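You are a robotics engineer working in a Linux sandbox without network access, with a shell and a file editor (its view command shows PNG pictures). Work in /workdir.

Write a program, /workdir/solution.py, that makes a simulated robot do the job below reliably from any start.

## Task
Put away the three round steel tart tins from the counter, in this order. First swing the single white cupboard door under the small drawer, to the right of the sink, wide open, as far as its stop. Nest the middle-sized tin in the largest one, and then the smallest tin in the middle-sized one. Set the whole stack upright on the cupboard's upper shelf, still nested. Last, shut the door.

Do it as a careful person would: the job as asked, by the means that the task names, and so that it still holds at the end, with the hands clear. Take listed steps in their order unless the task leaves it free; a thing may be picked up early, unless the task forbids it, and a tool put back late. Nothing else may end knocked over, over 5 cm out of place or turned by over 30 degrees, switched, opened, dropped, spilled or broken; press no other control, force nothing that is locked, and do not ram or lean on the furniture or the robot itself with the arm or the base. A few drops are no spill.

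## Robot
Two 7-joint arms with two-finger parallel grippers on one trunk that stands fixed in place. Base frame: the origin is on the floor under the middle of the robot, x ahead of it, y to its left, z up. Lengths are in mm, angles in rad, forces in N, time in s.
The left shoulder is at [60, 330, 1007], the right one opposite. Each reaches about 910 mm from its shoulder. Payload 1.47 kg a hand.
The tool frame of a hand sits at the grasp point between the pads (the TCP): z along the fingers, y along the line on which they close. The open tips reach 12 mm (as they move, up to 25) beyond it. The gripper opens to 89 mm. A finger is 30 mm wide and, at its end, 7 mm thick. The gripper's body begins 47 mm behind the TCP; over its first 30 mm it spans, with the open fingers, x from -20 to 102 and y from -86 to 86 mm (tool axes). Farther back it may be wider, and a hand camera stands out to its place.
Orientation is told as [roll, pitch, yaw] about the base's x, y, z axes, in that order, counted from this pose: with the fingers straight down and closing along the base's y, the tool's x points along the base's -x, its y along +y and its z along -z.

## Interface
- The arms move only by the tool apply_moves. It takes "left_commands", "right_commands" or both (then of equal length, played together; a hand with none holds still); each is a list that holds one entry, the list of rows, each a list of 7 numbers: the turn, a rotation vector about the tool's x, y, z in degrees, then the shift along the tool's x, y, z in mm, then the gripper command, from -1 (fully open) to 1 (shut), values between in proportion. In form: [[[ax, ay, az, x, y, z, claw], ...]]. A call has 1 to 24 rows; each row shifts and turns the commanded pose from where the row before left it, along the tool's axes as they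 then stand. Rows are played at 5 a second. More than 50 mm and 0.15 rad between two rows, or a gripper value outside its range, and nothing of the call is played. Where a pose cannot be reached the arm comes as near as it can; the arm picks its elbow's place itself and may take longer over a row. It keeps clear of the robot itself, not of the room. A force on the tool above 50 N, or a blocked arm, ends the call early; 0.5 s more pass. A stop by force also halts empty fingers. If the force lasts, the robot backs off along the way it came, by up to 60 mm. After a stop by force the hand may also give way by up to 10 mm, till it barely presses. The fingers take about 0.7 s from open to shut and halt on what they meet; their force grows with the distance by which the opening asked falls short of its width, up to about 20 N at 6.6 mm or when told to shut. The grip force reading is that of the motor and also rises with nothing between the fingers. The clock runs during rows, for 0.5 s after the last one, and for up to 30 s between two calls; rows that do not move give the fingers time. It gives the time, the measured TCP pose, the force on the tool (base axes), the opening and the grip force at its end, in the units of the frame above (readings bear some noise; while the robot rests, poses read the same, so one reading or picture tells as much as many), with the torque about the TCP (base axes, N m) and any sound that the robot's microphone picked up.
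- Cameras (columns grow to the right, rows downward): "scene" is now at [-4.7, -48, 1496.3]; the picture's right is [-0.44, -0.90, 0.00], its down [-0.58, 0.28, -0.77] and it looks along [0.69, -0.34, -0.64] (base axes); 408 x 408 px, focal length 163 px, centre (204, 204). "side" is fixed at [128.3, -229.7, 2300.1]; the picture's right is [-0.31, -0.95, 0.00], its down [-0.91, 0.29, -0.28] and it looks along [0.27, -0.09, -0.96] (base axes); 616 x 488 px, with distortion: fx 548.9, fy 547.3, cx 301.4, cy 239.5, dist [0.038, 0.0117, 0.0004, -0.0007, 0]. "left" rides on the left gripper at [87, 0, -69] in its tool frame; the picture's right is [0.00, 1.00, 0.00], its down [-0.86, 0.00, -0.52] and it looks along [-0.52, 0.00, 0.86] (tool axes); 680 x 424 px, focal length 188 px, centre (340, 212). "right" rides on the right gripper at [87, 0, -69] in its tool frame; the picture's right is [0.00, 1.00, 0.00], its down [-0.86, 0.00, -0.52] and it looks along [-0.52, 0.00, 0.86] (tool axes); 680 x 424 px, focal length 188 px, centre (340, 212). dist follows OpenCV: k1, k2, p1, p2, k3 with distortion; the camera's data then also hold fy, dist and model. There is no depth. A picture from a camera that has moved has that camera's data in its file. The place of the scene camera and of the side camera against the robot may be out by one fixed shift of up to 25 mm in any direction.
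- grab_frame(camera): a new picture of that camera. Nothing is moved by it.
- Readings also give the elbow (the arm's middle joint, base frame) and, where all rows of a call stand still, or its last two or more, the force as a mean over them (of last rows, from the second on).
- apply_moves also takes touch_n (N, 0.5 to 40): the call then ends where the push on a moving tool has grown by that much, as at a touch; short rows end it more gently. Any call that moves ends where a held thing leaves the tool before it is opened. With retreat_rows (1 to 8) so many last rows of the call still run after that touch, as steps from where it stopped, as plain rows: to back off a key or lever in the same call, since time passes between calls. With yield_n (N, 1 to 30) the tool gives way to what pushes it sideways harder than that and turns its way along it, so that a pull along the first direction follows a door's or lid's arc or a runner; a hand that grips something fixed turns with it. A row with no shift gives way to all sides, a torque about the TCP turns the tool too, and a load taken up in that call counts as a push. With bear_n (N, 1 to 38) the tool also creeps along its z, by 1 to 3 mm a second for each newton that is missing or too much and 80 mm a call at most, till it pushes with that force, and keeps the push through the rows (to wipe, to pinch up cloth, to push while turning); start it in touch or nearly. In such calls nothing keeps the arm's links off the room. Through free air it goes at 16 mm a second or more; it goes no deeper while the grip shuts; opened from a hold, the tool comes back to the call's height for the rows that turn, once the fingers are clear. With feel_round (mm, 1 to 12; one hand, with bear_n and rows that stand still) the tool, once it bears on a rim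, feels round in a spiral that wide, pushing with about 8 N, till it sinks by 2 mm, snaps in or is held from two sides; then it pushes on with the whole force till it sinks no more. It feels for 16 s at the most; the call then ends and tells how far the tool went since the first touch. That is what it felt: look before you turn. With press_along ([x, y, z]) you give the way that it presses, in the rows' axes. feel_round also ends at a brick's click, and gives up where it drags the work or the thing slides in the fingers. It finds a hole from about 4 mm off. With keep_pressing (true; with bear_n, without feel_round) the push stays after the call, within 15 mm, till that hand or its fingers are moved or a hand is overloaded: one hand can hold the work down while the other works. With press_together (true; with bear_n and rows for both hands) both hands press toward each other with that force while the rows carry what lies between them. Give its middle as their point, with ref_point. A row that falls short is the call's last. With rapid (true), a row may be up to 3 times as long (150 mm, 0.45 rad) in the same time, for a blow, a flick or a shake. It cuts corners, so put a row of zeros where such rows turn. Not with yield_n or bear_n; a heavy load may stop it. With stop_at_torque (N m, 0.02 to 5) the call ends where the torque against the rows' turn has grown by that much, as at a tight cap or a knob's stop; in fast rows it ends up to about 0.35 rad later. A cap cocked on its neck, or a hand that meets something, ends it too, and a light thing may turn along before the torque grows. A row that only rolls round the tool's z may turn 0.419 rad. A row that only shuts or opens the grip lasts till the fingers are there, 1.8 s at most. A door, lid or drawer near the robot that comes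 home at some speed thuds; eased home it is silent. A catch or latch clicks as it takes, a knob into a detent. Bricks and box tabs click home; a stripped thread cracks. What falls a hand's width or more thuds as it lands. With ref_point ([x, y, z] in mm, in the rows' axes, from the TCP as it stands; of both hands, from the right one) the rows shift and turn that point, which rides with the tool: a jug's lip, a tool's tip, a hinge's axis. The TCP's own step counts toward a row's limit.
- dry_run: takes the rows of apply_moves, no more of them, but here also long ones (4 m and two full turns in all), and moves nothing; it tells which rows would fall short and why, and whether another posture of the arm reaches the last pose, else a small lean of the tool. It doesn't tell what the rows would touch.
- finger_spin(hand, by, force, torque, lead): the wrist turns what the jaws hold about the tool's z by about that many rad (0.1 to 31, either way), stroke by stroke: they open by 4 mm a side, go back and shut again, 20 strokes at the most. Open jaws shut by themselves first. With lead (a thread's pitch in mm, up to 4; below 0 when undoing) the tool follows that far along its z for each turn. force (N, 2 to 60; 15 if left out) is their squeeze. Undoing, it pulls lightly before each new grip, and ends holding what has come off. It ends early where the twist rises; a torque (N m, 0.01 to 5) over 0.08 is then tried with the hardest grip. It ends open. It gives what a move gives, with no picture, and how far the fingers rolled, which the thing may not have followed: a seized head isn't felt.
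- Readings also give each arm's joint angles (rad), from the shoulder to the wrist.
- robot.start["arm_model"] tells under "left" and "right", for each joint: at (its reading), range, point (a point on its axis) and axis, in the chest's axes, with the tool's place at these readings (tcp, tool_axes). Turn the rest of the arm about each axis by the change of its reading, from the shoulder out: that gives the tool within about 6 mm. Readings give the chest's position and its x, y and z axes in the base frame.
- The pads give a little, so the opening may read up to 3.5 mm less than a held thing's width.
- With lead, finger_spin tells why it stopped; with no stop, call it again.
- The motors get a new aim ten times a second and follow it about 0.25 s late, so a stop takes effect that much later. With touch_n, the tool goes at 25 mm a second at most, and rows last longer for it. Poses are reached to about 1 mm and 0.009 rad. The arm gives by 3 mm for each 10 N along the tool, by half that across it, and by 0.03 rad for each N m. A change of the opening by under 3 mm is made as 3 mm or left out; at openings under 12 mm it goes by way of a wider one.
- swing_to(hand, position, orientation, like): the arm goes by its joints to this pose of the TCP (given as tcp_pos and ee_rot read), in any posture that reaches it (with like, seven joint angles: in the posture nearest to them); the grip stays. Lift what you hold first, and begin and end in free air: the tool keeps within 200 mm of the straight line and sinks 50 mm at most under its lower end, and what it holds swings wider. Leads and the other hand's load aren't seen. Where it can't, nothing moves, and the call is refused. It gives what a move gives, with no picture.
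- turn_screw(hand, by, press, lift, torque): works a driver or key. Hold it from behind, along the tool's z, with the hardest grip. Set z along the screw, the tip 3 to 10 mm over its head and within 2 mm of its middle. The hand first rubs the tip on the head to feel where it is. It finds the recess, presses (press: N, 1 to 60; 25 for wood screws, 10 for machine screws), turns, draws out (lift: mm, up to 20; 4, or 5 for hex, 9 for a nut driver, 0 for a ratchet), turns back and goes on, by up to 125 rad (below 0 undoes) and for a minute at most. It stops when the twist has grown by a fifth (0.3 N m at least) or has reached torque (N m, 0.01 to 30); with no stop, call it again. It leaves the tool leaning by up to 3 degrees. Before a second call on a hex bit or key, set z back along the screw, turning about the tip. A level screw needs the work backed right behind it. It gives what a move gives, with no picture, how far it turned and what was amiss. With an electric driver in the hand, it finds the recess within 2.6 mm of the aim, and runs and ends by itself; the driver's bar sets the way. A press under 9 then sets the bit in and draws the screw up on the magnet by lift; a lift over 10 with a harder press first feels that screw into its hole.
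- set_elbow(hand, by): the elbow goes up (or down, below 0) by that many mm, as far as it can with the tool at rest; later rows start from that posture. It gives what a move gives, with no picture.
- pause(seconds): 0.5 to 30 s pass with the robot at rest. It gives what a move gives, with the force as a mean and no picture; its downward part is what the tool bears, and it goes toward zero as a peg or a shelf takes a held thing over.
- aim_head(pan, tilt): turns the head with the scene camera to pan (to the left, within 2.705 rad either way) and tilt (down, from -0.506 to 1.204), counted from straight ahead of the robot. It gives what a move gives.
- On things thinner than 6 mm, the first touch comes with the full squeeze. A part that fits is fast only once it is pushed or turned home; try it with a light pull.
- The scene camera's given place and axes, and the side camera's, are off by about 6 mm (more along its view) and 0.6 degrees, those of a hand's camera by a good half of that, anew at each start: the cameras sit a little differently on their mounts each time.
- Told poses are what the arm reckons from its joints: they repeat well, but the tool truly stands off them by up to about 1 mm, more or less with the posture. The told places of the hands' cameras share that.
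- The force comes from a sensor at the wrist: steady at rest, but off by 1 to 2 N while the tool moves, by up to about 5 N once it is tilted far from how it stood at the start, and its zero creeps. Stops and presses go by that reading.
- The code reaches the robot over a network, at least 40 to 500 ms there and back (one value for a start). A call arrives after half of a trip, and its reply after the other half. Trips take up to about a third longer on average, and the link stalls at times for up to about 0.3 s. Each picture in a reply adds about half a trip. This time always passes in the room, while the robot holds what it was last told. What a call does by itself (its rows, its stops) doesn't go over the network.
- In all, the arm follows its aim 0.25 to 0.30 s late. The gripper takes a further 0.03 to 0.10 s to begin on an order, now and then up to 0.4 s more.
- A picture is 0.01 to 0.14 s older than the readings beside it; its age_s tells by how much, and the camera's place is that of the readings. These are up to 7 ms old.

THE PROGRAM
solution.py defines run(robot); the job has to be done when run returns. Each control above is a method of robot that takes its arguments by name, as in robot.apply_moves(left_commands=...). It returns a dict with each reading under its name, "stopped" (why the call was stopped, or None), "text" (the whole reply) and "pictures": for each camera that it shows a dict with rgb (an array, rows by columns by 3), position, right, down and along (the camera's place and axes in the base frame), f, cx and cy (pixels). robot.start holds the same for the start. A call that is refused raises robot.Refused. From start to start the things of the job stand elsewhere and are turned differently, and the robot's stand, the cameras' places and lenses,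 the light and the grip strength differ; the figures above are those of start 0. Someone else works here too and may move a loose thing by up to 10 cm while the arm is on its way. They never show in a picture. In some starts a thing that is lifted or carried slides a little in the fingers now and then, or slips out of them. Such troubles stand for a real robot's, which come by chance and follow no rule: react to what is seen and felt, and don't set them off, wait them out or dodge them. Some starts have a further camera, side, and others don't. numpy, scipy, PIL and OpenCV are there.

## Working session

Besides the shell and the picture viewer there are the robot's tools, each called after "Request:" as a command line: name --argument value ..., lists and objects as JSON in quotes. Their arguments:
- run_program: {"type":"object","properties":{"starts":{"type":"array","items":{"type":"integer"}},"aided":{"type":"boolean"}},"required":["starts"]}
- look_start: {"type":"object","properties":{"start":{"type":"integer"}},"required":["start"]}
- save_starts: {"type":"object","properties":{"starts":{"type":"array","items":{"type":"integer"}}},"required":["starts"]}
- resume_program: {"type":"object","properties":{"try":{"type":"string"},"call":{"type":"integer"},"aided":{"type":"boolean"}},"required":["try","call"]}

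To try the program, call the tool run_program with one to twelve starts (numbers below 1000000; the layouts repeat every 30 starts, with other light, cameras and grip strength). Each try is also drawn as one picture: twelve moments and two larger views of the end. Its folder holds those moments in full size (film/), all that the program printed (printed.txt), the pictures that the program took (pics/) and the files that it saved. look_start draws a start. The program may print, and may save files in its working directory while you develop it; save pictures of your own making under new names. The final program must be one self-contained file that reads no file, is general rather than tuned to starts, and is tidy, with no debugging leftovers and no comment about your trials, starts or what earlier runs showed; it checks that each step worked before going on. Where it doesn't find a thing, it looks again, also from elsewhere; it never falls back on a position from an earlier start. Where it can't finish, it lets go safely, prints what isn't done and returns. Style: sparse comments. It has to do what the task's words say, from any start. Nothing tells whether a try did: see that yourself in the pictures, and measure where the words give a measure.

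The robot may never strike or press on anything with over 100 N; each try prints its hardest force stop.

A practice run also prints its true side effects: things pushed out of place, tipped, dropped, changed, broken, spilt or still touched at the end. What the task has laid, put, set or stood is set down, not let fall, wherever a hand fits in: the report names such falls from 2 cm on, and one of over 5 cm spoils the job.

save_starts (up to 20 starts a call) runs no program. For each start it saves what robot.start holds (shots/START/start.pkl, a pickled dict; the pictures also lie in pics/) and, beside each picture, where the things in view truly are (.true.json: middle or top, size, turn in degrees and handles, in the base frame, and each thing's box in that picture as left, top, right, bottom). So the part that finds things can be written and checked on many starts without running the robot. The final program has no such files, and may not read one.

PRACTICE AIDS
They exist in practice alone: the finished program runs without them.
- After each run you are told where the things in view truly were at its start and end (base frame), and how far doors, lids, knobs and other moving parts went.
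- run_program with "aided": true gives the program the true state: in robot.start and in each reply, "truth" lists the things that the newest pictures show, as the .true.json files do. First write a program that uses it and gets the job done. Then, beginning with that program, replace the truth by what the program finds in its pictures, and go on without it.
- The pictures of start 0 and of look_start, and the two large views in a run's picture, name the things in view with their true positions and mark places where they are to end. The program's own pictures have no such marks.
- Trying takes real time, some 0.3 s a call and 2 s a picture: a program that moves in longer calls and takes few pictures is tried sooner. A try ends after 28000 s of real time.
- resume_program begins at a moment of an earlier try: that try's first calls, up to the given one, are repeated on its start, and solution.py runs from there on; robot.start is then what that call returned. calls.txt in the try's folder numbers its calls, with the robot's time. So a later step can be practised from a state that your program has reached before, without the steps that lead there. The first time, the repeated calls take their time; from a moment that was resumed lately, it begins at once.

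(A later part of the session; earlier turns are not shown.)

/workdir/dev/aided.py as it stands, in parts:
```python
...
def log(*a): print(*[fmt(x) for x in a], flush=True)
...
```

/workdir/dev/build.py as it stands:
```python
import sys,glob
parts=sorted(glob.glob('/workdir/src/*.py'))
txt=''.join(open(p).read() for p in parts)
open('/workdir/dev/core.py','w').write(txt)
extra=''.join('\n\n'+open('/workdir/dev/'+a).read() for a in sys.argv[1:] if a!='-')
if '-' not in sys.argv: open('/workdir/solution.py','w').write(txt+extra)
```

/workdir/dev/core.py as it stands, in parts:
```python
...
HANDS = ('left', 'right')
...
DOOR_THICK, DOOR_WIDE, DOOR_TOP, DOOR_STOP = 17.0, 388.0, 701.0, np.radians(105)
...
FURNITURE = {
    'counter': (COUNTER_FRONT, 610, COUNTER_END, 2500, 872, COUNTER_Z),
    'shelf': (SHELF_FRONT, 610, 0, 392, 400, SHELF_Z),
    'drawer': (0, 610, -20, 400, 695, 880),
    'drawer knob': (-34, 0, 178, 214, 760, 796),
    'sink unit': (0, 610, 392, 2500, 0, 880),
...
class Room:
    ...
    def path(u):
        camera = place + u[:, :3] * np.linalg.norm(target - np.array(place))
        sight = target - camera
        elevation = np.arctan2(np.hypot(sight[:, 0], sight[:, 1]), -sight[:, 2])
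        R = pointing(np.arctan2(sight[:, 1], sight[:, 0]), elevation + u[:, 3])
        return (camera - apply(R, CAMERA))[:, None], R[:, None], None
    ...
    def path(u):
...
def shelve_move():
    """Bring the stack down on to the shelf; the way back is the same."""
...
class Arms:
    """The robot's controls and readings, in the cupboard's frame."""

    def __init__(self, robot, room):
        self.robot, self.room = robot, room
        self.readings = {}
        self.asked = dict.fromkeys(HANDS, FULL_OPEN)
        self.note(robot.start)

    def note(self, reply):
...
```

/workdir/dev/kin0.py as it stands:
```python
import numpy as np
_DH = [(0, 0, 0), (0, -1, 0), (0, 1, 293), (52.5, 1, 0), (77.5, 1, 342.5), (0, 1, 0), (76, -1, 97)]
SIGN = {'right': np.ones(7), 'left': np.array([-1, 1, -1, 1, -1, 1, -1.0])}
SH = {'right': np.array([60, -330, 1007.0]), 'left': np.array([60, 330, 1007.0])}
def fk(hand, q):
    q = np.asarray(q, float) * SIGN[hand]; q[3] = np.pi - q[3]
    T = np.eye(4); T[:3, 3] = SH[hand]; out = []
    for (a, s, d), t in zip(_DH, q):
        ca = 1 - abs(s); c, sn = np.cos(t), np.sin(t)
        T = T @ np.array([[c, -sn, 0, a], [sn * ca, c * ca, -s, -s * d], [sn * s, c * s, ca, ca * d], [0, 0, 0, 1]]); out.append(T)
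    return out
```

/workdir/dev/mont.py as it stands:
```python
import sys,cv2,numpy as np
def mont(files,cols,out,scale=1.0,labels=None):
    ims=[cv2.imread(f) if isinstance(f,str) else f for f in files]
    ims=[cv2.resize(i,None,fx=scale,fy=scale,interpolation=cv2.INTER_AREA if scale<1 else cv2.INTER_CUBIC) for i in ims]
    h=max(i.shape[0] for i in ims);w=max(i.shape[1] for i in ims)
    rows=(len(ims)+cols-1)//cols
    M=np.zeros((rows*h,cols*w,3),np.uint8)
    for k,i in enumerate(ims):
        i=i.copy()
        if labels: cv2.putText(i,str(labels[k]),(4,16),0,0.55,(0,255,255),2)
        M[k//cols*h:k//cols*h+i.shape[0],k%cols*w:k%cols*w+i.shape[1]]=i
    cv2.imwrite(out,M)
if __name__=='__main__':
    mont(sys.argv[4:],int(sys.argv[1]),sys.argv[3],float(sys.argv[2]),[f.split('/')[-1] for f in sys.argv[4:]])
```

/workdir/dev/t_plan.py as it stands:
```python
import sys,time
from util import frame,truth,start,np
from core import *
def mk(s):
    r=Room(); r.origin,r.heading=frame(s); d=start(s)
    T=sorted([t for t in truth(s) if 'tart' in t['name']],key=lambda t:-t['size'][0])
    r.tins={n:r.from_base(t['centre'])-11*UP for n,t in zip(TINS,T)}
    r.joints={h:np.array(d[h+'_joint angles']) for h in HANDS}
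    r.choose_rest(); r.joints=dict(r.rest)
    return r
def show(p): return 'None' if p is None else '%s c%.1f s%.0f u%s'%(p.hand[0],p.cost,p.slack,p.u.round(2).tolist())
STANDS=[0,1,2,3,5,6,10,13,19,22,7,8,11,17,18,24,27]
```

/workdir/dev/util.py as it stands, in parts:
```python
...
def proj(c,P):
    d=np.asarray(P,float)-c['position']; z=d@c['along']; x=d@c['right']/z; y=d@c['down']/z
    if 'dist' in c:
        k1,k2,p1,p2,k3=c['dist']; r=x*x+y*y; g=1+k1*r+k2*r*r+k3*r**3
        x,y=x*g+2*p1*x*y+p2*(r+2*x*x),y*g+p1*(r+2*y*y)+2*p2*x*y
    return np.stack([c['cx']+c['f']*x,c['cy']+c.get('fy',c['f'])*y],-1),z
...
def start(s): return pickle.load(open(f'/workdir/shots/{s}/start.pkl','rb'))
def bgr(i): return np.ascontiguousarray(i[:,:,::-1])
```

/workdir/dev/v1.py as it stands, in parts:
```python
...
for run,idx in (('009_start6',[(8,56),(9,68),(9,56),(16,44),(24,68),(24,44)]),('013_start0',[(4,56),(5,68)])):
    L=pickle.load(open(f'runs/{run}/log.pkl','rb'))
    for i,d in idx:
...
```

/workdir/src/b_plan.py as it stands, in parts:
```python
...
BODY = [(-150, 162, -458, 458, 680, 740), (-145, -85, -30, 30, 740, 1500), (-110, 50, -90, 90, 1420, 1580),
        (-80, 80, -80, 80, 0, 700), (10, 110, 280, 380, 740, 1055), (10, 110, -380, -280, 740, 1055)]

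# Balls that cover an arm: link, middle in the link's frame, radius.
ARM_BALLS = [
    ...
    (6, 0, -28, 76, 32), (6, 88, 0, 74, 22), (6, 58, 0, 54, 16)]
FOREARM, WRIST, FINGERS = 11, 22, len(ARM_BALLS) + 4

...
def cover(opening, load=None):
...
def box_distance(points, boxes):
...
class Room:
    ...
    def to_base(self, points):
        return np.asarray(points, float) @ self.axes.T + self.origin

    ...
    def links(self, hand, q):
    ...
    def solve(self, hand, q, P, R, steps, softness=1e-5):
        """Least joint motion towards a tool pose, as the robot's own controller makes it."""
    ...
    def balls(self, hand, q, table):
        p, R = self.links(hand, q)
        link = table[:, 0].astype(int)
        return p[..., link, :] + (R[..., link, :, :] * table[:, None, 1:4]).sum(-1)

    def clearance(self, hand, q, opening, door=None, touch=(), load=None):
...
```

View /workdir/runs/018_start7/film.png

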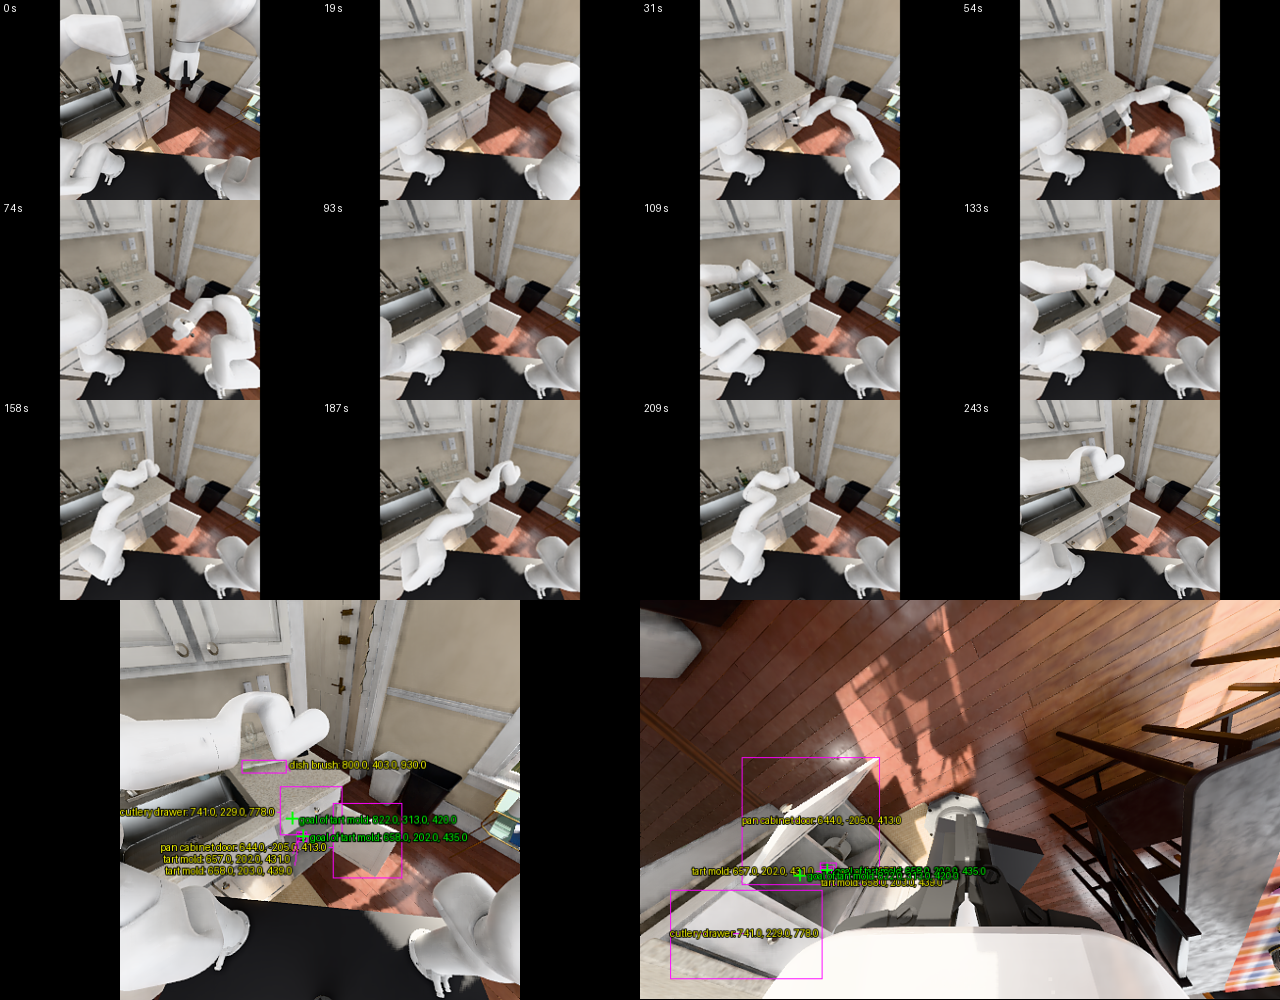

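```bash
cd /workdir && export OMP_NUM_THREADS=1 && cat > dev/t2.py <<'E'
import pickle,re
from t_plan import *
for run,s in (('018_start7',7),('018_start8',8)):
    L=pickle.load(open(f'runs/{run}/log.pkl','rb'))
    us=[eval(l[l.index('['):]) for l in open(f'runs/{run}/printed.txt') if l.startswith('plan reach the shelf')]
    arr=[e for e in L if e['tag']=='arrived']
    for e,u in zip(arr,us):
        r=mk(s); r.door=DOOR_STOP; r.tins={}
        q=np.array(e['readings']['left_joint angles']); r.joints['left']=q
        P,R,_=shelve_move().path(np.array([u])); P=P[0]; R=R[0,0]
        print(run,u,'q',q.round(2), 'origin',r.origin)
        pts=np.concatenate([np.linspace(P[k],P[k+1],5)[1:] for k in range(4)])
        T=cover(65,36)
        for k,p in enumerate(pts):
            q=r.solve('left',q,p,R,10)
            C=r.balls('left',q,T)
            D=box_distance(C,list(FURNITURE.values()))-T[:,4:5]
            B=box_distance(r.to_base(C),BODY)-T[:,4:5]
            D=D[:FINGERS]; i,j=np.unravel_index(D.argmin(),D.shape)
            D2=D[:25]; i2,j2=np.unravel_index(D2.argmin(),D2.shape)
            if k%2==1: print('  ',k,p.round(),list(FURNITURE)[j],i,D.min().round(),'| arm',list(FURNITURE)[j2],i2,D2.min().round(),C[i2].round(),'body',B[11:].min().round(), 'elbow',r.links('left',q)[0][3].round())
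E
./py dev/t2.py
```

```text
018_start7 [1.0, 0.1, 115.3, 228.6, 47.8, -48.8, 40.5] q [ 0.7   1.62 -0.1   0.92 -1.11  1.04  2.42] origin [748. -41.   0.]
   1 [ 44. 188. 510.] drawer 35 48.0 | arm drawer knob 24 64.0 [-128.  205.  703.] body 170.0 elbow [-190.  460.  942.]
   3 [ 56. 201. 500.] drawer 35 58.0 | arm drawer knob 24 60.0 [-116.  215.  693.] body 169.0 elbow [-185.  462.  940.]
   5 [ 68. 213. 490.] drawer knob 24 58.0 | arm drawer knob 24 58.0 [-103.  226.  684.] body 166.0 elbow [-179.  463.  937.]
   7 [ 80. 225. 480.] drawer 24 47.0 | arm drawer 24 47.0 [-91. 236. 674.] body 164.0 elbow [-174.  465.  933.]
   9 [ 94. 227. 470.] drawer 24 36.0 | arm drawer 24 36.0 [-77. 239. 664.] body 156.0 elbow [-166.  471.  919.]
   11 [109. 228. 461.] drawer 24 29.0 | arm drawer 24 29.0 [-63. 243. 654.] body 147.0 elbow [-158.  478.  903.]
   13 [109. 228. 454.] shelf 39 29.0 | arm drawer 24 33.0 [-63. 244. 647.] body 138.0 elbow [-157.  482.  892.]
   15 [109. 228. 447.] shelf 39 22.0 | arm drawer 24 38.0 [-63. 245. 639.] body 129.0 elbow [-157.  488.  881.]
018_start7 [1.0, 0.2, 115.3, 246.6, 55.1, -18.5, 50.1] q [ 0.79  1.48 -0.22  1.21 -1.    0.95  2.53] origin [748. -41.   0.]
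   1 [ 39. 226. 517.] drawer 35 41.0 | arm drawer knob 24 64.0 [-132.  221.  712.] body 176.0 elbow [-208.  454.  968.]
   3 [ 53. 230. 505.] drawer 35 53.0 | arm drawer knob 24 59.0 [-119.  226.  699.] body 167.0 elbow [-200.  457.  956.]
   5 [ 66. 235. 492.] drawer knob 24 58.0 | arm drawer knob 24 58.0 [-105.  231.  686.] body 158.0 elbow [-193.  460.  943.]
   7 [ 80. 239. 480.] drawer 24 48.0 | arm drawer 24 48.0 [-91. 236. 674.] body 149.0 elbow [-184.  464.  929.]
   9 [ 95. 242. 470.] drawer 24 38.0 | arm drawer 24 38.0 [-77. 240. 664.] body 142.0 elbow [-176.  470.  916.]
   11 [109. 245. 461.] drawer 24 30.0 | arm drawer 24 30.0 [-64. 244. 654.] body 134.0 elbow [-167.  477.  901.]
   13 [109. 245. 454.] shelf 39 29.0 | arm drawer 24 35.0 [-64. 245. 646.] body 126.0 elbow [-166.  481.  891.]
   15 [109. 245. 447.] shelf 39 22.0 | arm drawer 24 40.0 [-65. 246. 639.] body 118.0 elbow [-164.  486.  880.]
018_start8 [1.0, 0.0, 114.1, 279.8, 72.0, -1.5, 27.0] q [ 0.64  1.48 -0.1   1.27 -1.4   0.89  2.65] origin [819. -41.   0.]
   1 [ 24. 279. 500.] sink unit 38 41.0 | arm counter 16 93.0 [-181.  381.  857.] body 202.0 elbow [-218.  509.  974.]
   3 [ 42. 279. 493.] sink unit 38 38.0 | arm drawer 24 79.0 [-125.  300.  690.] body 198.0 elbow [-209.  512.  963.]
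   5 [ 60. 279. 486.] sink unit 38 38.0 | arm drawer 24 62.0 [-107.  303.  683.] body 193.0 elbow [-200.  516.  951.]
   7 [ 78. 280. 480.] sink unit 38 38.0 | arm drawer 24 46.0 [-90. 305. 675.] body 188.0 elbow [-191.  522.  938.]
   9 [ 93. 280. 470.] drawer 24 35.0 | arm drawer 24 35.0 [-75. 308. 665.] body 179.0 elbow [-183.  529.  921.]
   11 [108. 280. 461.] drawer 24 28.0 | arm drawer 24 28.0 [-61. 311. 654.] body 168.0 elbow [-176.  538.  902.]
   13 [108. 280. 454.] shelf 39 29.0 | arm drawer 24 32.0 [-62. 312. 647.] body 160.0 elbow [-176.  543.  892.]
   15 [108. 280. 447.] shelf 39 22.0 | arm drawer 24 37.0 [-62. 313. 639.] body 152.0 elbow [-176.  548.  881.]
018_start8 [1.0, -0.0, 114.5, 276.5, 77.1, -34.0, 0.4] q [ 0.61  1.46 -0.05  1.25 -1.44  0.94  2.62] origin [819. -41.   0.]
   1 [ 21. 251. 480.] shelf 39 63.0 | arm counter 15 96.0 [-183.  394.  857.] body 177.0 elbow [-212.  518.  930.]
   3 [ 40. 260. 480.] shelf 39 57.0 | arm counter 15 82.0 [-169.  398.  858.] body 183.0 elbow [-203.  520.  933.]
   5 [ 59. 268. 480.] sink unit 38 50.0 | arm drawer 24 65.0 [-109.  295.  675.] body 188.0 elbow [-194.  522.  935.]
   7 [ 79. 276. 480.] sink unit 38 41.0 | arm drawer 24 46.0 [-89. 303. 675.] body 192.0 elbow [-186.  524.  936.]
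   9 [ 93. 276. 470.] drawer 24 35.0 | arm drawer 24 35.0 [-75. 305. 665.] body 183.0 elbow [-179.  531.  919.]
   11 [108. 276. 461.] drawer 24 28.0 | arm drawer 24 28.0 [-61. 309. 654.] body 171.0 elbow [-172.  541.  899.]
   13 [108. 276. 454.] shelf 39 29.0 | arm drawer 24 32.0 [-61. 310. 647.] body 163.0 elbow [-173.  546.  888.]
   15 [108. 276. 447.] shelf 39 22.0 | arm drawer 24 38.0 [-62. 311. 639.] body 153.0 elbow [-173.  551.  876.]
018_start8 [1.0, 0.0, 115.9, 277.8, 73.4, -14.8, 41.1] q [ 0.64  1.54 -0.09  1.19 -1.38  0.92  2.64] origin [819. -41.   0.]
   1 [ 25. 267. 510.] drawer 35 48.0 | arm counter 17 91.0 [-174.  364.  835.] body 208.0 elbow [-217.  509.  977.]
   3 [ 43. 270. 500.] sink unit 38 47.0 | arm drawer 24 78.0 [-124.  294.  696.] body 202.0 elbow [-208.  512.  964.]
   5 [ 62. 274. 490.] sink unit 38 43.0 | arm drawer 24 60.0 [-106.  299.  686.] body 195.0 elbow [-199.  517.  951.]
   7 [ 80. 278. 480.] sink unit 38 40.0 | arm drawer 24 44.0 [-88. 304. 675.] body 187.0 elbow [-190.  523.  936.]
   9 [ 95. 278. 470.] drawer 24 34.0 | arm drawer 24 34.0 [-74. 306. 665.] body 178.0 elbow [-182.  530.  919.]
   11 [110. 278. 461.] drawer 24 26.0 | arm drawer 24 26.0 [-60. 310. 654.] body 167.0 elbow [-175.  540.  899.]
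   13 [110. 278. 454.] shelf 39 29.0 | arm drawer 24 31.0 [-60. 311. 647.] body 159.0 elbow [-175.  545.  889.]
   15 [110. 278. 447.] shelf 39 22.0 | arm drawer 24 36.0 [-60. 313. 639.] body 150.0 elbow [-175.  550.  877.]
018_start8 [1.0, 0.0, 114.9, 279.8, 77.7, -6.9, 12.9] q [ 0.57  1.43  0.01  1.3  -1.48  0.98  2.65] origin [819. -41.   0.]
   1 [ 21. 275. 489.] sink unit 38 46.0 | arm counter 16 86.0 [-171.  383.  846.] body 206.0 elbow [-204.  513.  961.]
   3 [ 40. 276. 486.] sink unit 38 41.0 | arm counter 16 73.0 [-157.  386.  841.] body 205.0 elbow [-196.  517.  954.]
   5 [ 60. 278. 483.] sink unit 38 39.0 | arm counter 15 60.0 [-148.  404.  867.] body 203.0 elbow [-187.  521.  947.]
   7 [ 79. 280. 480.] sink unit 38 38.0 | arm drawer 24 45.0 [-89. 305. 675.] body 202.0 elbow [-179.  525.  939.]
   9 [ 94. 280. 470.] drawer 24 34.0 | arm drawer 24 34.0 [-74. 307. 665.] body 192.0 elbow [-172.  533.  922.]
   11 [109. 280. 461.] drawer 24 27.0 | arm drawer 24 27.0 [-60. 311. 655.] body 181.0 elbow [-167.  542.  903.]
   13 [109. 280. 454.] shelf 39 29.0 | arm drawer 24 31.0 [-61. 312. 647.] body 172.0 elbow [-168.  546.  892.]
   15 [109. 280. 447.] shelf 39 22.0 | arm drawer 24 36.0 [-61. 313. 640.] body 163.0 elbow [-169.  551.  881.]
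018_start8 [1.0, 0.0, 115.1, 278.6, 79.6, -6.1, 43.0] q [ 0.61  1.57 -0.14  1.03 -1.31  0.87  2.45] origin [819. -41.   0.]
   1 [ 20. 274. 512.] drawer 35 46.0 | arm counter 17 100.0 [-184.  365.  838.] body 203.0 elbow [-229.  506.  983.]
   3 [ 40. 276. 501.] sink unit 38 42.0 | arm drawer 24 82.0 [-128.  298.  698.] body 195.0 elbow [-219.  509.  969.]
   5 [ 59. 277. 490.] sink unit 38 40.0 | arm drawer 24 63.0 [-108.  301.  686.] body 188.0 elbow [-208.  514.  953.]
   7 [ 79. 279. 480.] sink unit 38 39.0 | arm drawer 24 45.0 [-89. 305. 675.] body 180.0 elbow [-197.  521.  936.]
   9 [ 94. 279. 470.] drawer 24 34.0 | arm drawer 24 34.0 [-75. 307. 665.] body 171.0 elbow [-188.  528.  919.]
   11 [109. 279. 461.] drawer 24 27.0 | arm drawer 24 27.0 [-61. 311. 654.] body 161.0 elbow [-180.  538.  900.]
   13 [109. 279. 454.] shelf 39 29.0 | arm drawer 24 32.0 [-61. 312. 647.] body 153.0 elbow [-179.  543.  890.]
   15 [109. 279. 447.] shelf 39 22.0 | arm drawer 24 37.0 [-61. 313. 639.] body 144.0 elbow [-179.  548.  878.]
```

```bash
cd /workdir && export OMP_NUM_THREADS=1 && cat > dev/t2.py <<'E'
import pickle,re
from t_plan import *
import glob
for run in sorted(glob.glob('runs/01[78]_*')):
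    s=int(run.split('start')[1])
    try: L=pickle.load(open(f'{run}/log.pkl','rb'))
    except Exception: continue
    lines=open(f'{run}/printed.txt').read().split('\n')
    ks=[k for k,l in enumerate(lines) if l.startswith('plan reach the shelf')]
    arr=[e for e in L if e['tag']=='arrived']
    if len(arr)!=len(ks): print(run,'mismatch',len(arr),len(ks)); continue
    for e,k in zip(arr,ks):
        l=lines[k]; u=eval(l[l.index('['):]); hand=l.split()[4]
        res=[x for x in lines[k:] if x.startswith('set ') or x.startswith('Trying')][0]
        r=mk(s); r.door=DOOR_STOP; r.tins={}
        q=np.array(e['readings'][hand+'_joint angles']); r.joints[hand]=q
        P,R,_=shelve_move().path(np.array([u])); P=P[0]; R=R[0,0]
        for p in np.concatenate([np.linspace(P[k],P[k+1],5)[1:] for k in range(3)]): q=r.solve(hand,q,p,R,10)
        T=cover(65,36); C=r.balls(hand,q,T)
        D=box_distance(C,list(FURNITURE.values()))-T[:,4:5]
        print(run[5:],hand,res[:40],'| counter',D[:,0].argmin(),D[:,0].min().round(),C[D[:,0].argmin()].round(),'drawer',D[:,2].argmin(),D[:,2].min().round(),'dknob',D[:,3].min().round(),'sink',D[:,4].argmin(),D[:,4].min().round(), C[D[:,4].argmin()].round())
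        if s in(7,8) and k==ks[0]: print(C[7:25].round())
E
./py dev/t2.py
```

```text
017_start17 right set True [-0.17, -0.26, 0.2] [-0.14, 0.7 | counter 12 73.0 [-163.  -19.  883.] drawer 22 20.0 dknob 49.0 sink 38 147.0 [ 26. 224. 497.]
017_start19 left set True [-0.01, 0.36, -0.5] [0.1, -0.2, | counter 17 161.0 [-205.  350.  745.] drawer 27 50.0 dknob 97.0 sink 38 28.0 [ 43. 343. 501.]
017_start2 left set True [-0.5, -0.0, 4.9] [-0.1, 0.6, 0 | counter 12 62.0 [-151.  122.  866.] drawer 26 9.0 dknob 45.0 sink 38 19.0 [ 26. 352. 504.]
018_start13 left set True [-0.18, -0.15, 2.7] [-0.3, 1.1, | counter 14 96.0 [-175.  317.  824.] drawer 26 42.0 dknob 104.0 sink 38 58.0 [ 87. 313. 497.]
018_start18 right set True [0.17, 0.73, 0.09] [0.28, -0.99 | counter 12 49.0 [-139.   88.  870.] drawer 26 28.0 dknob 84.0 sink 24 192.0 [-97. 175. 624.]
018_start24 right set True [0.36, 0.87, 1.0] [1.27, 0.14,  | counter 12 34.0 [-124.    5.  887.] drawer 22 30.0 dknob 51.0 sink 38 175.0 [ 52. 196. 488.]
018_start27 right set True [0.32, -0.07, 0.41] [0.4, -0.4, | counter 12 72.0 [-158.  178.  843.] drawer 26 44.0 dknob 85.0 sink 38 134.0 [ 70. 237. 497.]
018_start3 left set True [0.22, -0.8, 2.5] [-0.2, -0.2,  | counter 17 127.0 [-179.  289.  767.] drawer 25 32.0 dknob 71.0 sink 38 44.0 [ 41. 327. 501.]
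018_start7 left Trying again: the left arm stopped short | counter 14 44.0 [-132.  370.  862.] drawer 24 29.0 dknob 67.0 sink 16 80.0 [-114.  339.  802.]
[[-143.  480.  906.]
 [-185.  473.  898.]
 [-226.  466.  890.]
 [-226.  467.  889.]
 [-216.  413.  874.]
 [-201.  361.  853.]
 [-166.  365.  857.]
 [-132.  370.  862.]
 [-123.  354.  832.]
 [-114.  339.  802.]
 [-107.  324.  774.]
 [-101.  314.  740.]
 [ -96.  305.  703.]
 [-104.  321.  674.]
 [ -86.  286.  672.]
 [ -93.  300.  627.]
 [ -77.  270.  636.]
 [ -63.  243.  654.]]
018_start7 left set True [-5.8, -9.2, 3.8] [-0.28, -0.14 | counter 15 56.0 [-134.  353.  829.] drawer 24 30.0 dknob 69.0 sink 38 82.0 [ 57. 289. 488.]
runs/018_start8 mismatch 5 6
```

```bash
cd /workdir && export OMP_NUM_THREADS=1 && cat > dev/t3.py <<'E'
from t_plan import *
from util import *
ims=[]
for s in map(int,sys.argv[1:]):
    r=mk(s); d=start(s)
    if 'side' not in d['pictures']: print(s,'no side'); continue
    c=d['pictures']['side']; c={**c,**{k:np.array(c[k]) for k in ('position','right','down','along')}}
    im=cv2.resize(bgr(c['rgb']),None,fx=1.5,fy=1.5)
    for h in HANDS:
        T=cover(89); C=r.to_base(r.balls(h,np.array(d[h+'_joint angles']),T))
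        px,z=proj(c,C)
        for k,(p,zz) in enumerate(zip(px,z)):
            if k<29: cv2.circle(im,tuple((p*1.5).astype(int)),int(1.5*T[k,4]*c['f']/zz),(0,0,255) if T[k,0]==3 else (255,0,0) if T[k,0]==4 else (0,160,0),1)
    ims.append(im)
mont(ims,1,'view/m.png')
E
./py dev/t3.py 0 7 8 6
```

```text
(no output)
```

View /workdir/view/m.png

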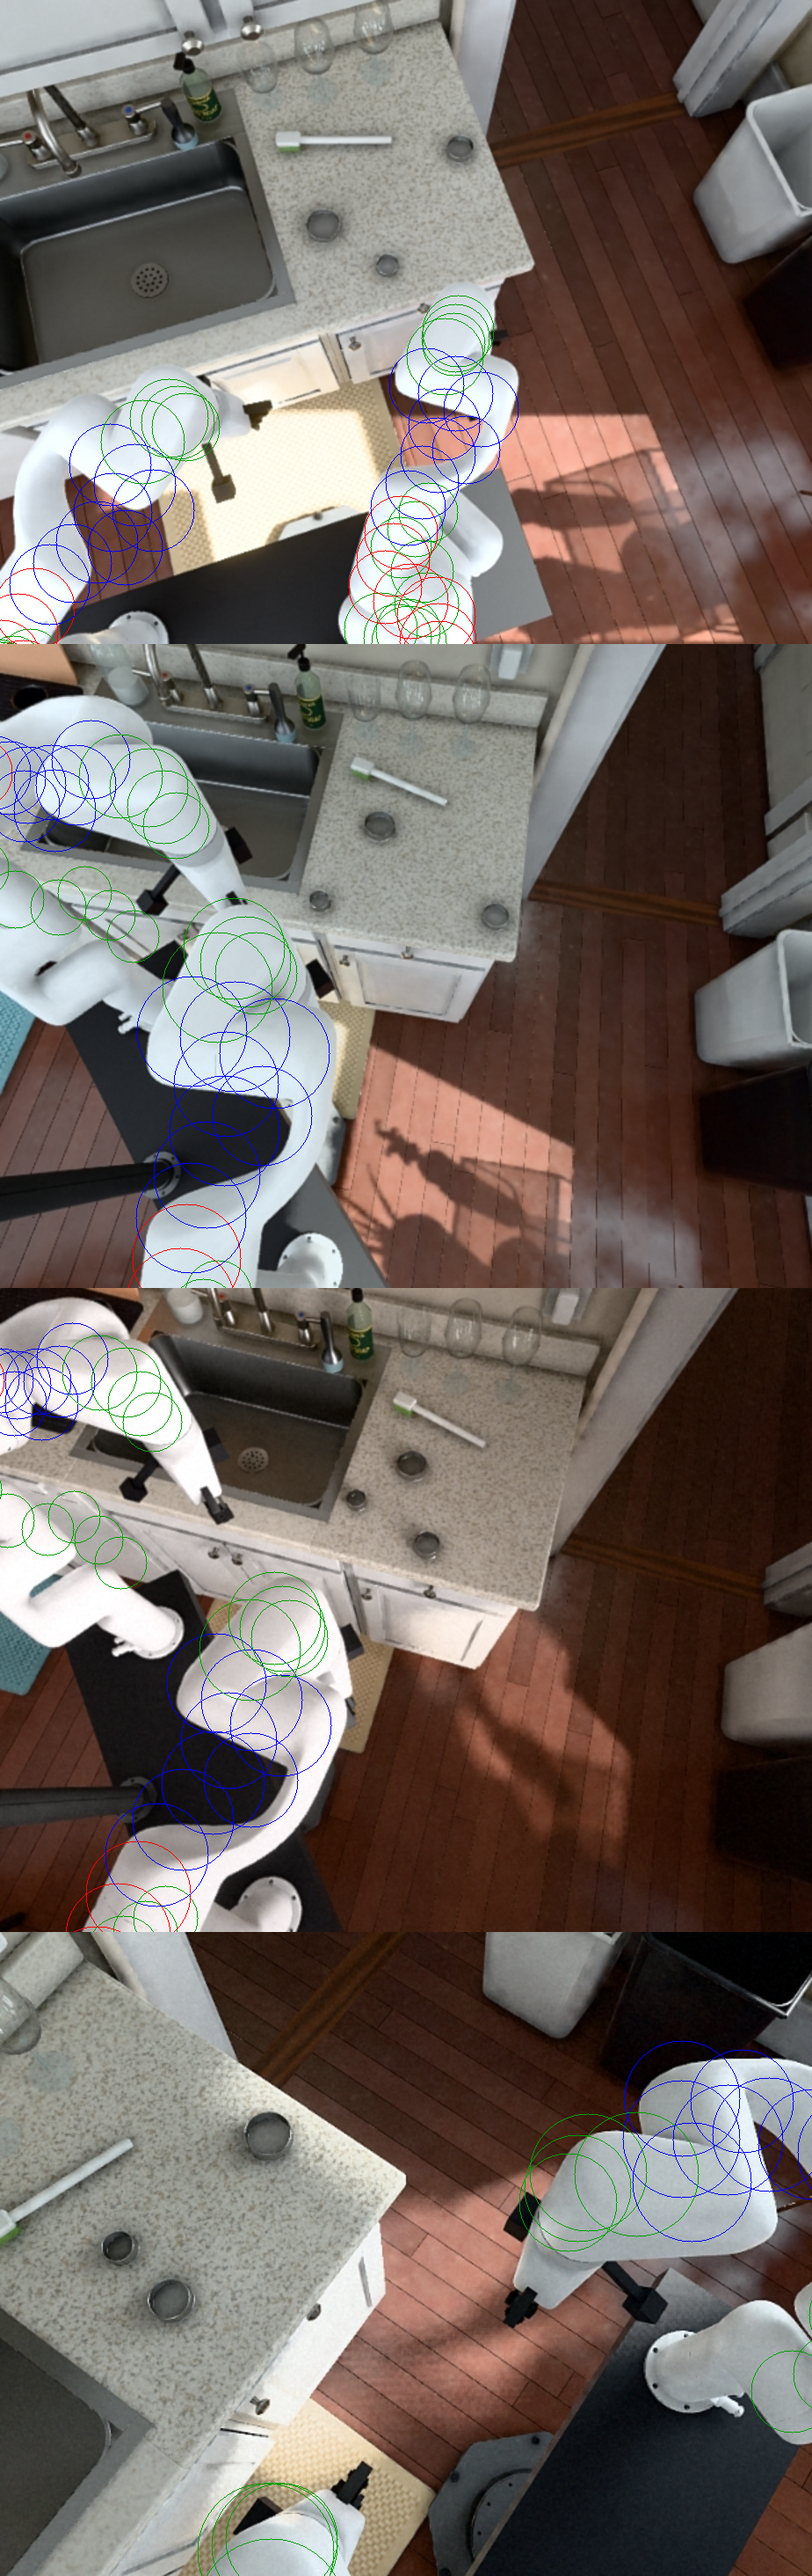

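```bash
cd /workdir && cat dev/carve.py; ls shots; for s in shots/*; do ls $s/pics | grep -c side.png; done | tr '\n' ' '
```

```text
from util import *
from kin0 import *
from scipy.optimize import minimize
L=pickle.load(open('runs/006_start2/carve.pkl','rb'))
V=[]
for cam,groups in (('left',[range(0,22),range(22,44),range(44,66)]),('scene',[range(0,22),range(22,44),range(44,66)])):
    for g in groups:
        st=np.array([L[i][4][cam]['rgb'] for i in g]).astype('f4')
        # exposure normalise
        med=np.median(st,0)
        for k in range(len(st)): st[k]*=np.median((med+5)/(st[k]+5),axis=(0,1))
        # background: the most saturated quartile resists the white arm
        med=np.median(st,0)
        sat=(med.max(2)-med.min(2))/(med.max(2)+8)
        for k,i in enumerate(g):
            im=st[k]; s=(im.max(2)-im.min(2))/(im.max(2)+8)
            diff=np.abs(im-med).max(2)
            bg=((s>0.16)&(im.max(2)>45))|((diff<12)&(med.max(2)<170)&(med.max(2)>55))
            if cam=='left': bg[240:,:]&=(s[240:]>0.3)
            V.append((cam,fk('right',L[i][0]),dict(L[i][4][cam]),bg,L[i][3]))
mont([(V[i][3][...,None]*np.ones(3)*255).astype('u1') for i in (1,30,70,100)]+[bgr(V[i][2]['rgb']) for i in (70,100)],3,'view/b.png',0.6)
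B=[((-80,80),(-80,150),(-130,80)),((-80,80),(-230,80),(-20,180)),((-70,130),(-150,70),(-130,70)),((-70,150),(-220,70),(-70,160)),((-70,70),(-80,130),(-220,60)),((-70,140),(-70,110),(-80,110)),((-80,140),(-110,110),(-40,190))]
def carve(j,step,cams,shift=np.zeros(3)):
    G=np.stack(np.meshgrid(*[np.arange(a,b+.1,step) for a,b in B[j]],indexing='ij'),-1)
    n=np.zeros(G.shape[:3]);m=np.zeros(G.shape[:3])
    for cam,T,c,bg,cl in V:
        if cam not in cams: continue
        if j==6 and cl>0: continue
        P=G@T[j][:3,:3].T+T[j][:3,3]-(shift if cam=='scene' else 0)
        px,z=proj(c,P); u=np.floor(px[...,0]).astype(int);v=np.floor(px[...,1]).astype(int)
        ok=(z>50)&(u>=0)&(v>=0)&(u<bg.shape[1])&(v<bg.shape[0])
        n+=ok; m+=ok&bg[v.clip(0,bg.shape[0]-1),u.clip(0,bg.shape[1]-1)]
    return G,m/np.maximum(n,1)
sol=[]
for j in (2,3,4,5):
    G,f=carve(j,8,('left',)); sol.append((j,G[f<0.04]))
def cost(sh):
    tot=0
    for cam,T,c,bg,cl in V:
        if cam!='scene': continue
        for j,G in sol:
            px,z=proj(c,G@T[j][:3,:3].T+T[j][:3,3]-sh)
            tot+=cv2.remap(bg.astype('f4'),(px[:,0,None]-.5).astype('f4'),(px[:,1,None]-.5).astype('f4'),1).sum()
    return tot
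r=minimize(cost,np.zeros(3),method='Nelder-Mead',options=dict(initial_simplex=np.vstack([np.zeros(3),10*np.eye(3)]),xatol=.5,fatol=5));print(r.x,r.fun,cost(np.zeros(3)))
out=[];VOX=[]
for j in range(7):
    G,f=carve(j,4,('left','scene'),r.x); VOX.append((G,f))
    for ax,(a,b) in ((2,(0,1)),(1,(0,2)),(0,(1,2))):
        im=(255*np.clip(1-f.min(ax)/0.15,0,1)).astype('u1').T[::-1]
        im=cv2.cvtColor(cv2.resize(im,None,fx=4,fy=4,interpolation=0),8)
        a0=B[j][a][0];b1=B[j][b][0]+4*(f.shape[b]-1)
        for t in range(-200,200,50):
            cv2.line(im,(t-a0+2,0),(t-a0+2,400),(0,0,255) if t==0 else (0,160,0),1); cv2.line(im,(0,b1-t+2),(400,b1-t+2),(0,0,255) if t==0 else (0,160,0),1)
        cv2.putText(im,f"L{j+1} {'xyz'[a]}{'xyz'[b]}",(2,12),0,.45,(0,255,255),1); out.append(im)
pickle.dump(VOX,open('dev/vox.pkl','wb'))
mont(out,6,'view/a.png',0.95)
0
1
10
11
12
13
14
15
16
17
18
19
2
20
21
22
23
24
25
26
27
28
29
3
32
4
47
48
5
54
57
6
62
7
77
8
9
92
1 1 1 1 1 1 1 1 1 1 1 1 1 1 1 1 1 1 1 1 1 1 1 1 1 1 1 1 1 1 1 1 1 1 1 1 1 1 
```

```bash
cd /workdir && export OMP_NUM_THREADS=1 && python3 - <<'E'
import re
p='/workdir/src/b_plan.py'; s=open(p).read()
s=s.replace("""        link = table[:, 0].astype(int)
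        return p[..., link, :] + (R[..., link, :, :] * table[:, None, 1:4]).sum(-1)""","""        link = table[:, 0].astype(int)
        middles = table[:, 1:4] * (MIRROR[link] if hand == 'left' else 1)
        return p[..., link, :] + (R[..., link, :, :] * middles[:, None]).sum(-1)""")
s=s.replace("# Balls that cover an arm: link,","# Balls that cover the right arm, of which the left is a mirror image: link,")
s=s.replace("FOREARM, WRIST, FINGERS =","MIRROR = np.array([[1, -1, 1], [1, 1, -1]] * 4)\nFOREARM, WRIST, FINGERS =")
open(p,'w').write(s)
E
./py dev/build.py aided.py; cat > dev/t3.py <<'E'
from t_plan import *
from util import *
from scipy.optimize import minimize
ims=[]
for s in map(int,sys.argv[1:]):
    r=mk(s); d=start(s)
    c=d['pictures']['side']; c={**c,**{k:np.array(c[k]) for k in ('position','right','down','along')}}
    im=bgr(c['rgb']).copy()
    # camera shift from the tins' true boxes is not known; fit on whiteness of the ball centres
    hsv=im.astype('f4'); white=cv2.GaussianBlur(((hsv.min(2)>150)&(hsv.max(2)-hsv.min(2)<40)).astype('f4'),(0,0),2)
    for h in HANDS:
        T=cover(89); C=r.to_base(r.balls(h,np.array(d[h+'_joint angles']),T))
        px,z=proj(c,C)
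        for k,(p,zz) in enumerate(zip(px,z)):
            if k<29: cv2.circle(im,tuple((p).astype(int)),int(T[k,4]*c['f']/zz),(0,0,255) if T[k,0]==3 else (255,0,0) if T[k,0]==4 else (0,160,0),1)
    ims.append(im)
mont(ims,2,'view/m.png')
E
./py dev/t3.py 0 7 8 6 13 19
```

```text
(no output)
```

View /workdir/view/m.png

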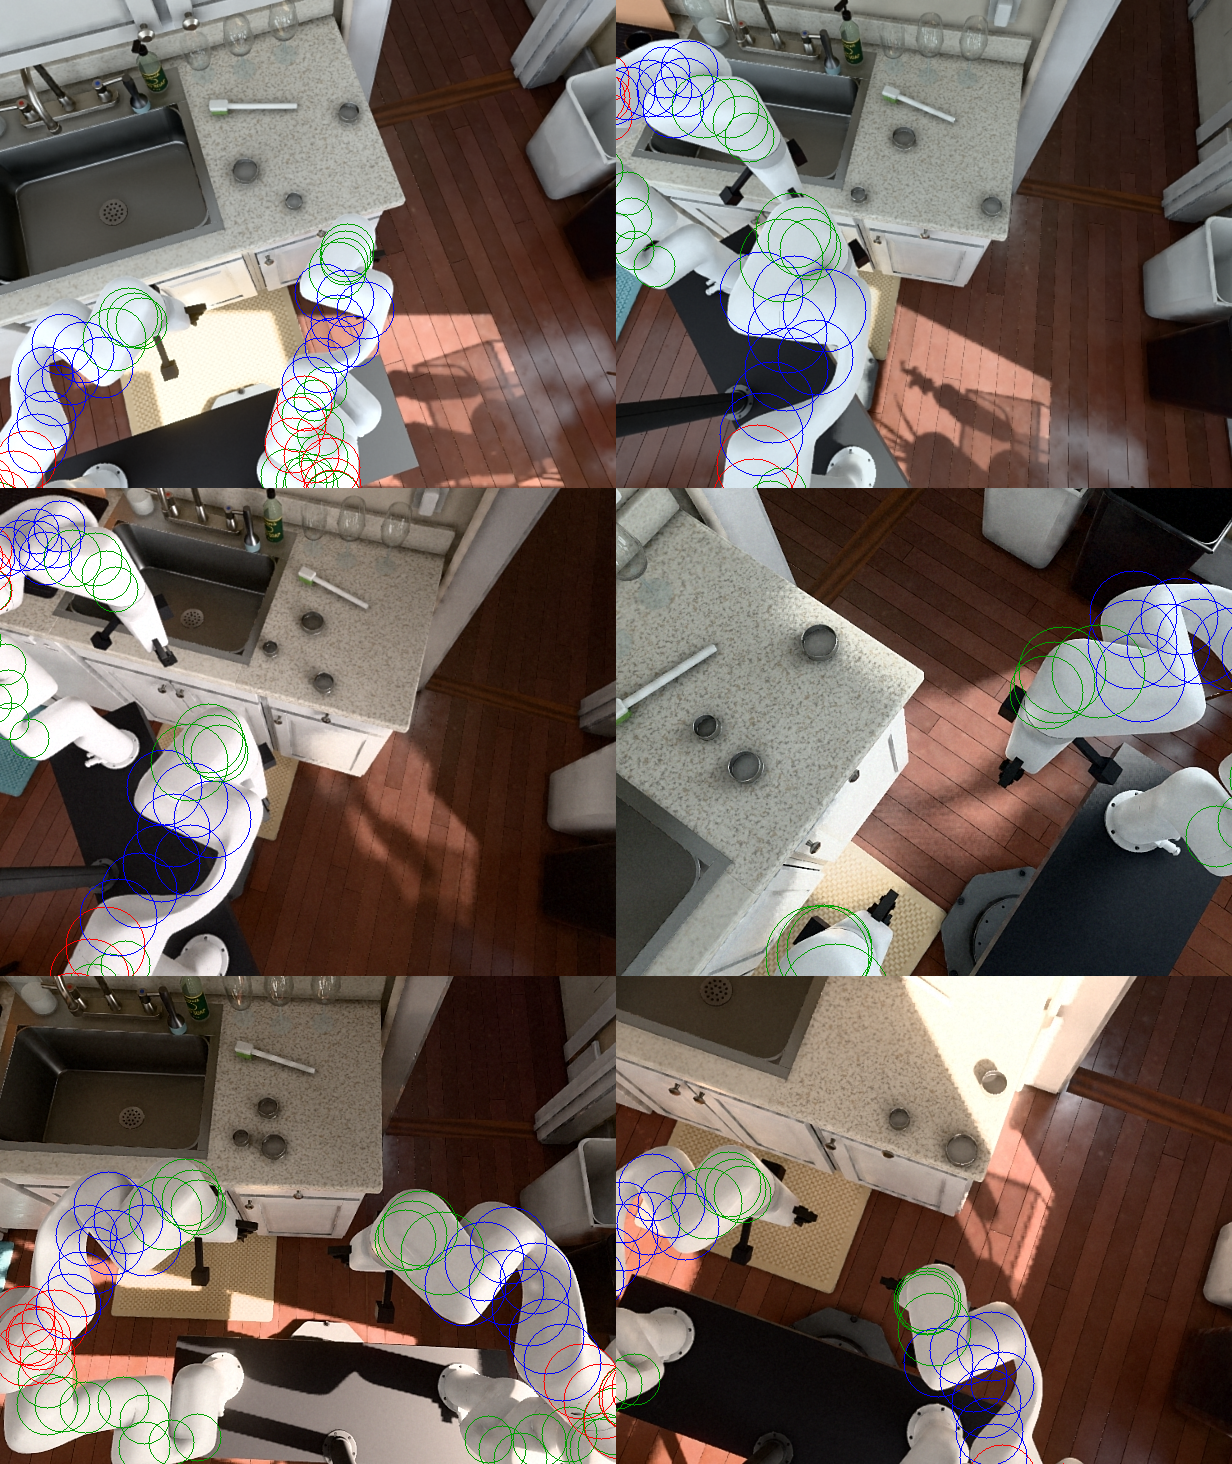

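```bash
cd /workdir && export OMP_NUM_THREADS=1 && cat > dev/t4.py <<'E'
import pickle,cv2,numpy as np
from core import *
from mont import mont
VOX=pickle.load(open('dev/vox.pkl','rb'))
T=cover(89); out=[]
for j,(a,b) in ((3,(1,2)),(3,(0,1)),(4,(1,2)),(4,(0,2)),(5,(0,1)),(5,(0,2))):
    G,f=VOX[j]; ax=3-a-b
    im=(255*np.clip(1-f.min(ax)/0.15,0,1)).astype('u1').T[::-1]
    im=cv2.cvtColor(cv2.resize(im,None,fx=6,fy=6,interpolation=0),8)
    a0=G[...,a].min(); b1=G[...,b].max()
    for t in T[T[:,0]==j]:
        cv2.circle(im,(int((t[1+a]-a0+2)*1.5),int((b1-t[1+b]+2)*1.5)),int(t[4]*1.5),(0,0,255),1)
    cv2.putText(im,f"L{j} {'xyz'[a]}{'xyz'[b]}",(2,12),0,.45,(0,255,255),1); out.append(im)
mont(out,3,'view/m.png',0.9)
E
./py dev/t4.py
```

```text
(no output)
```

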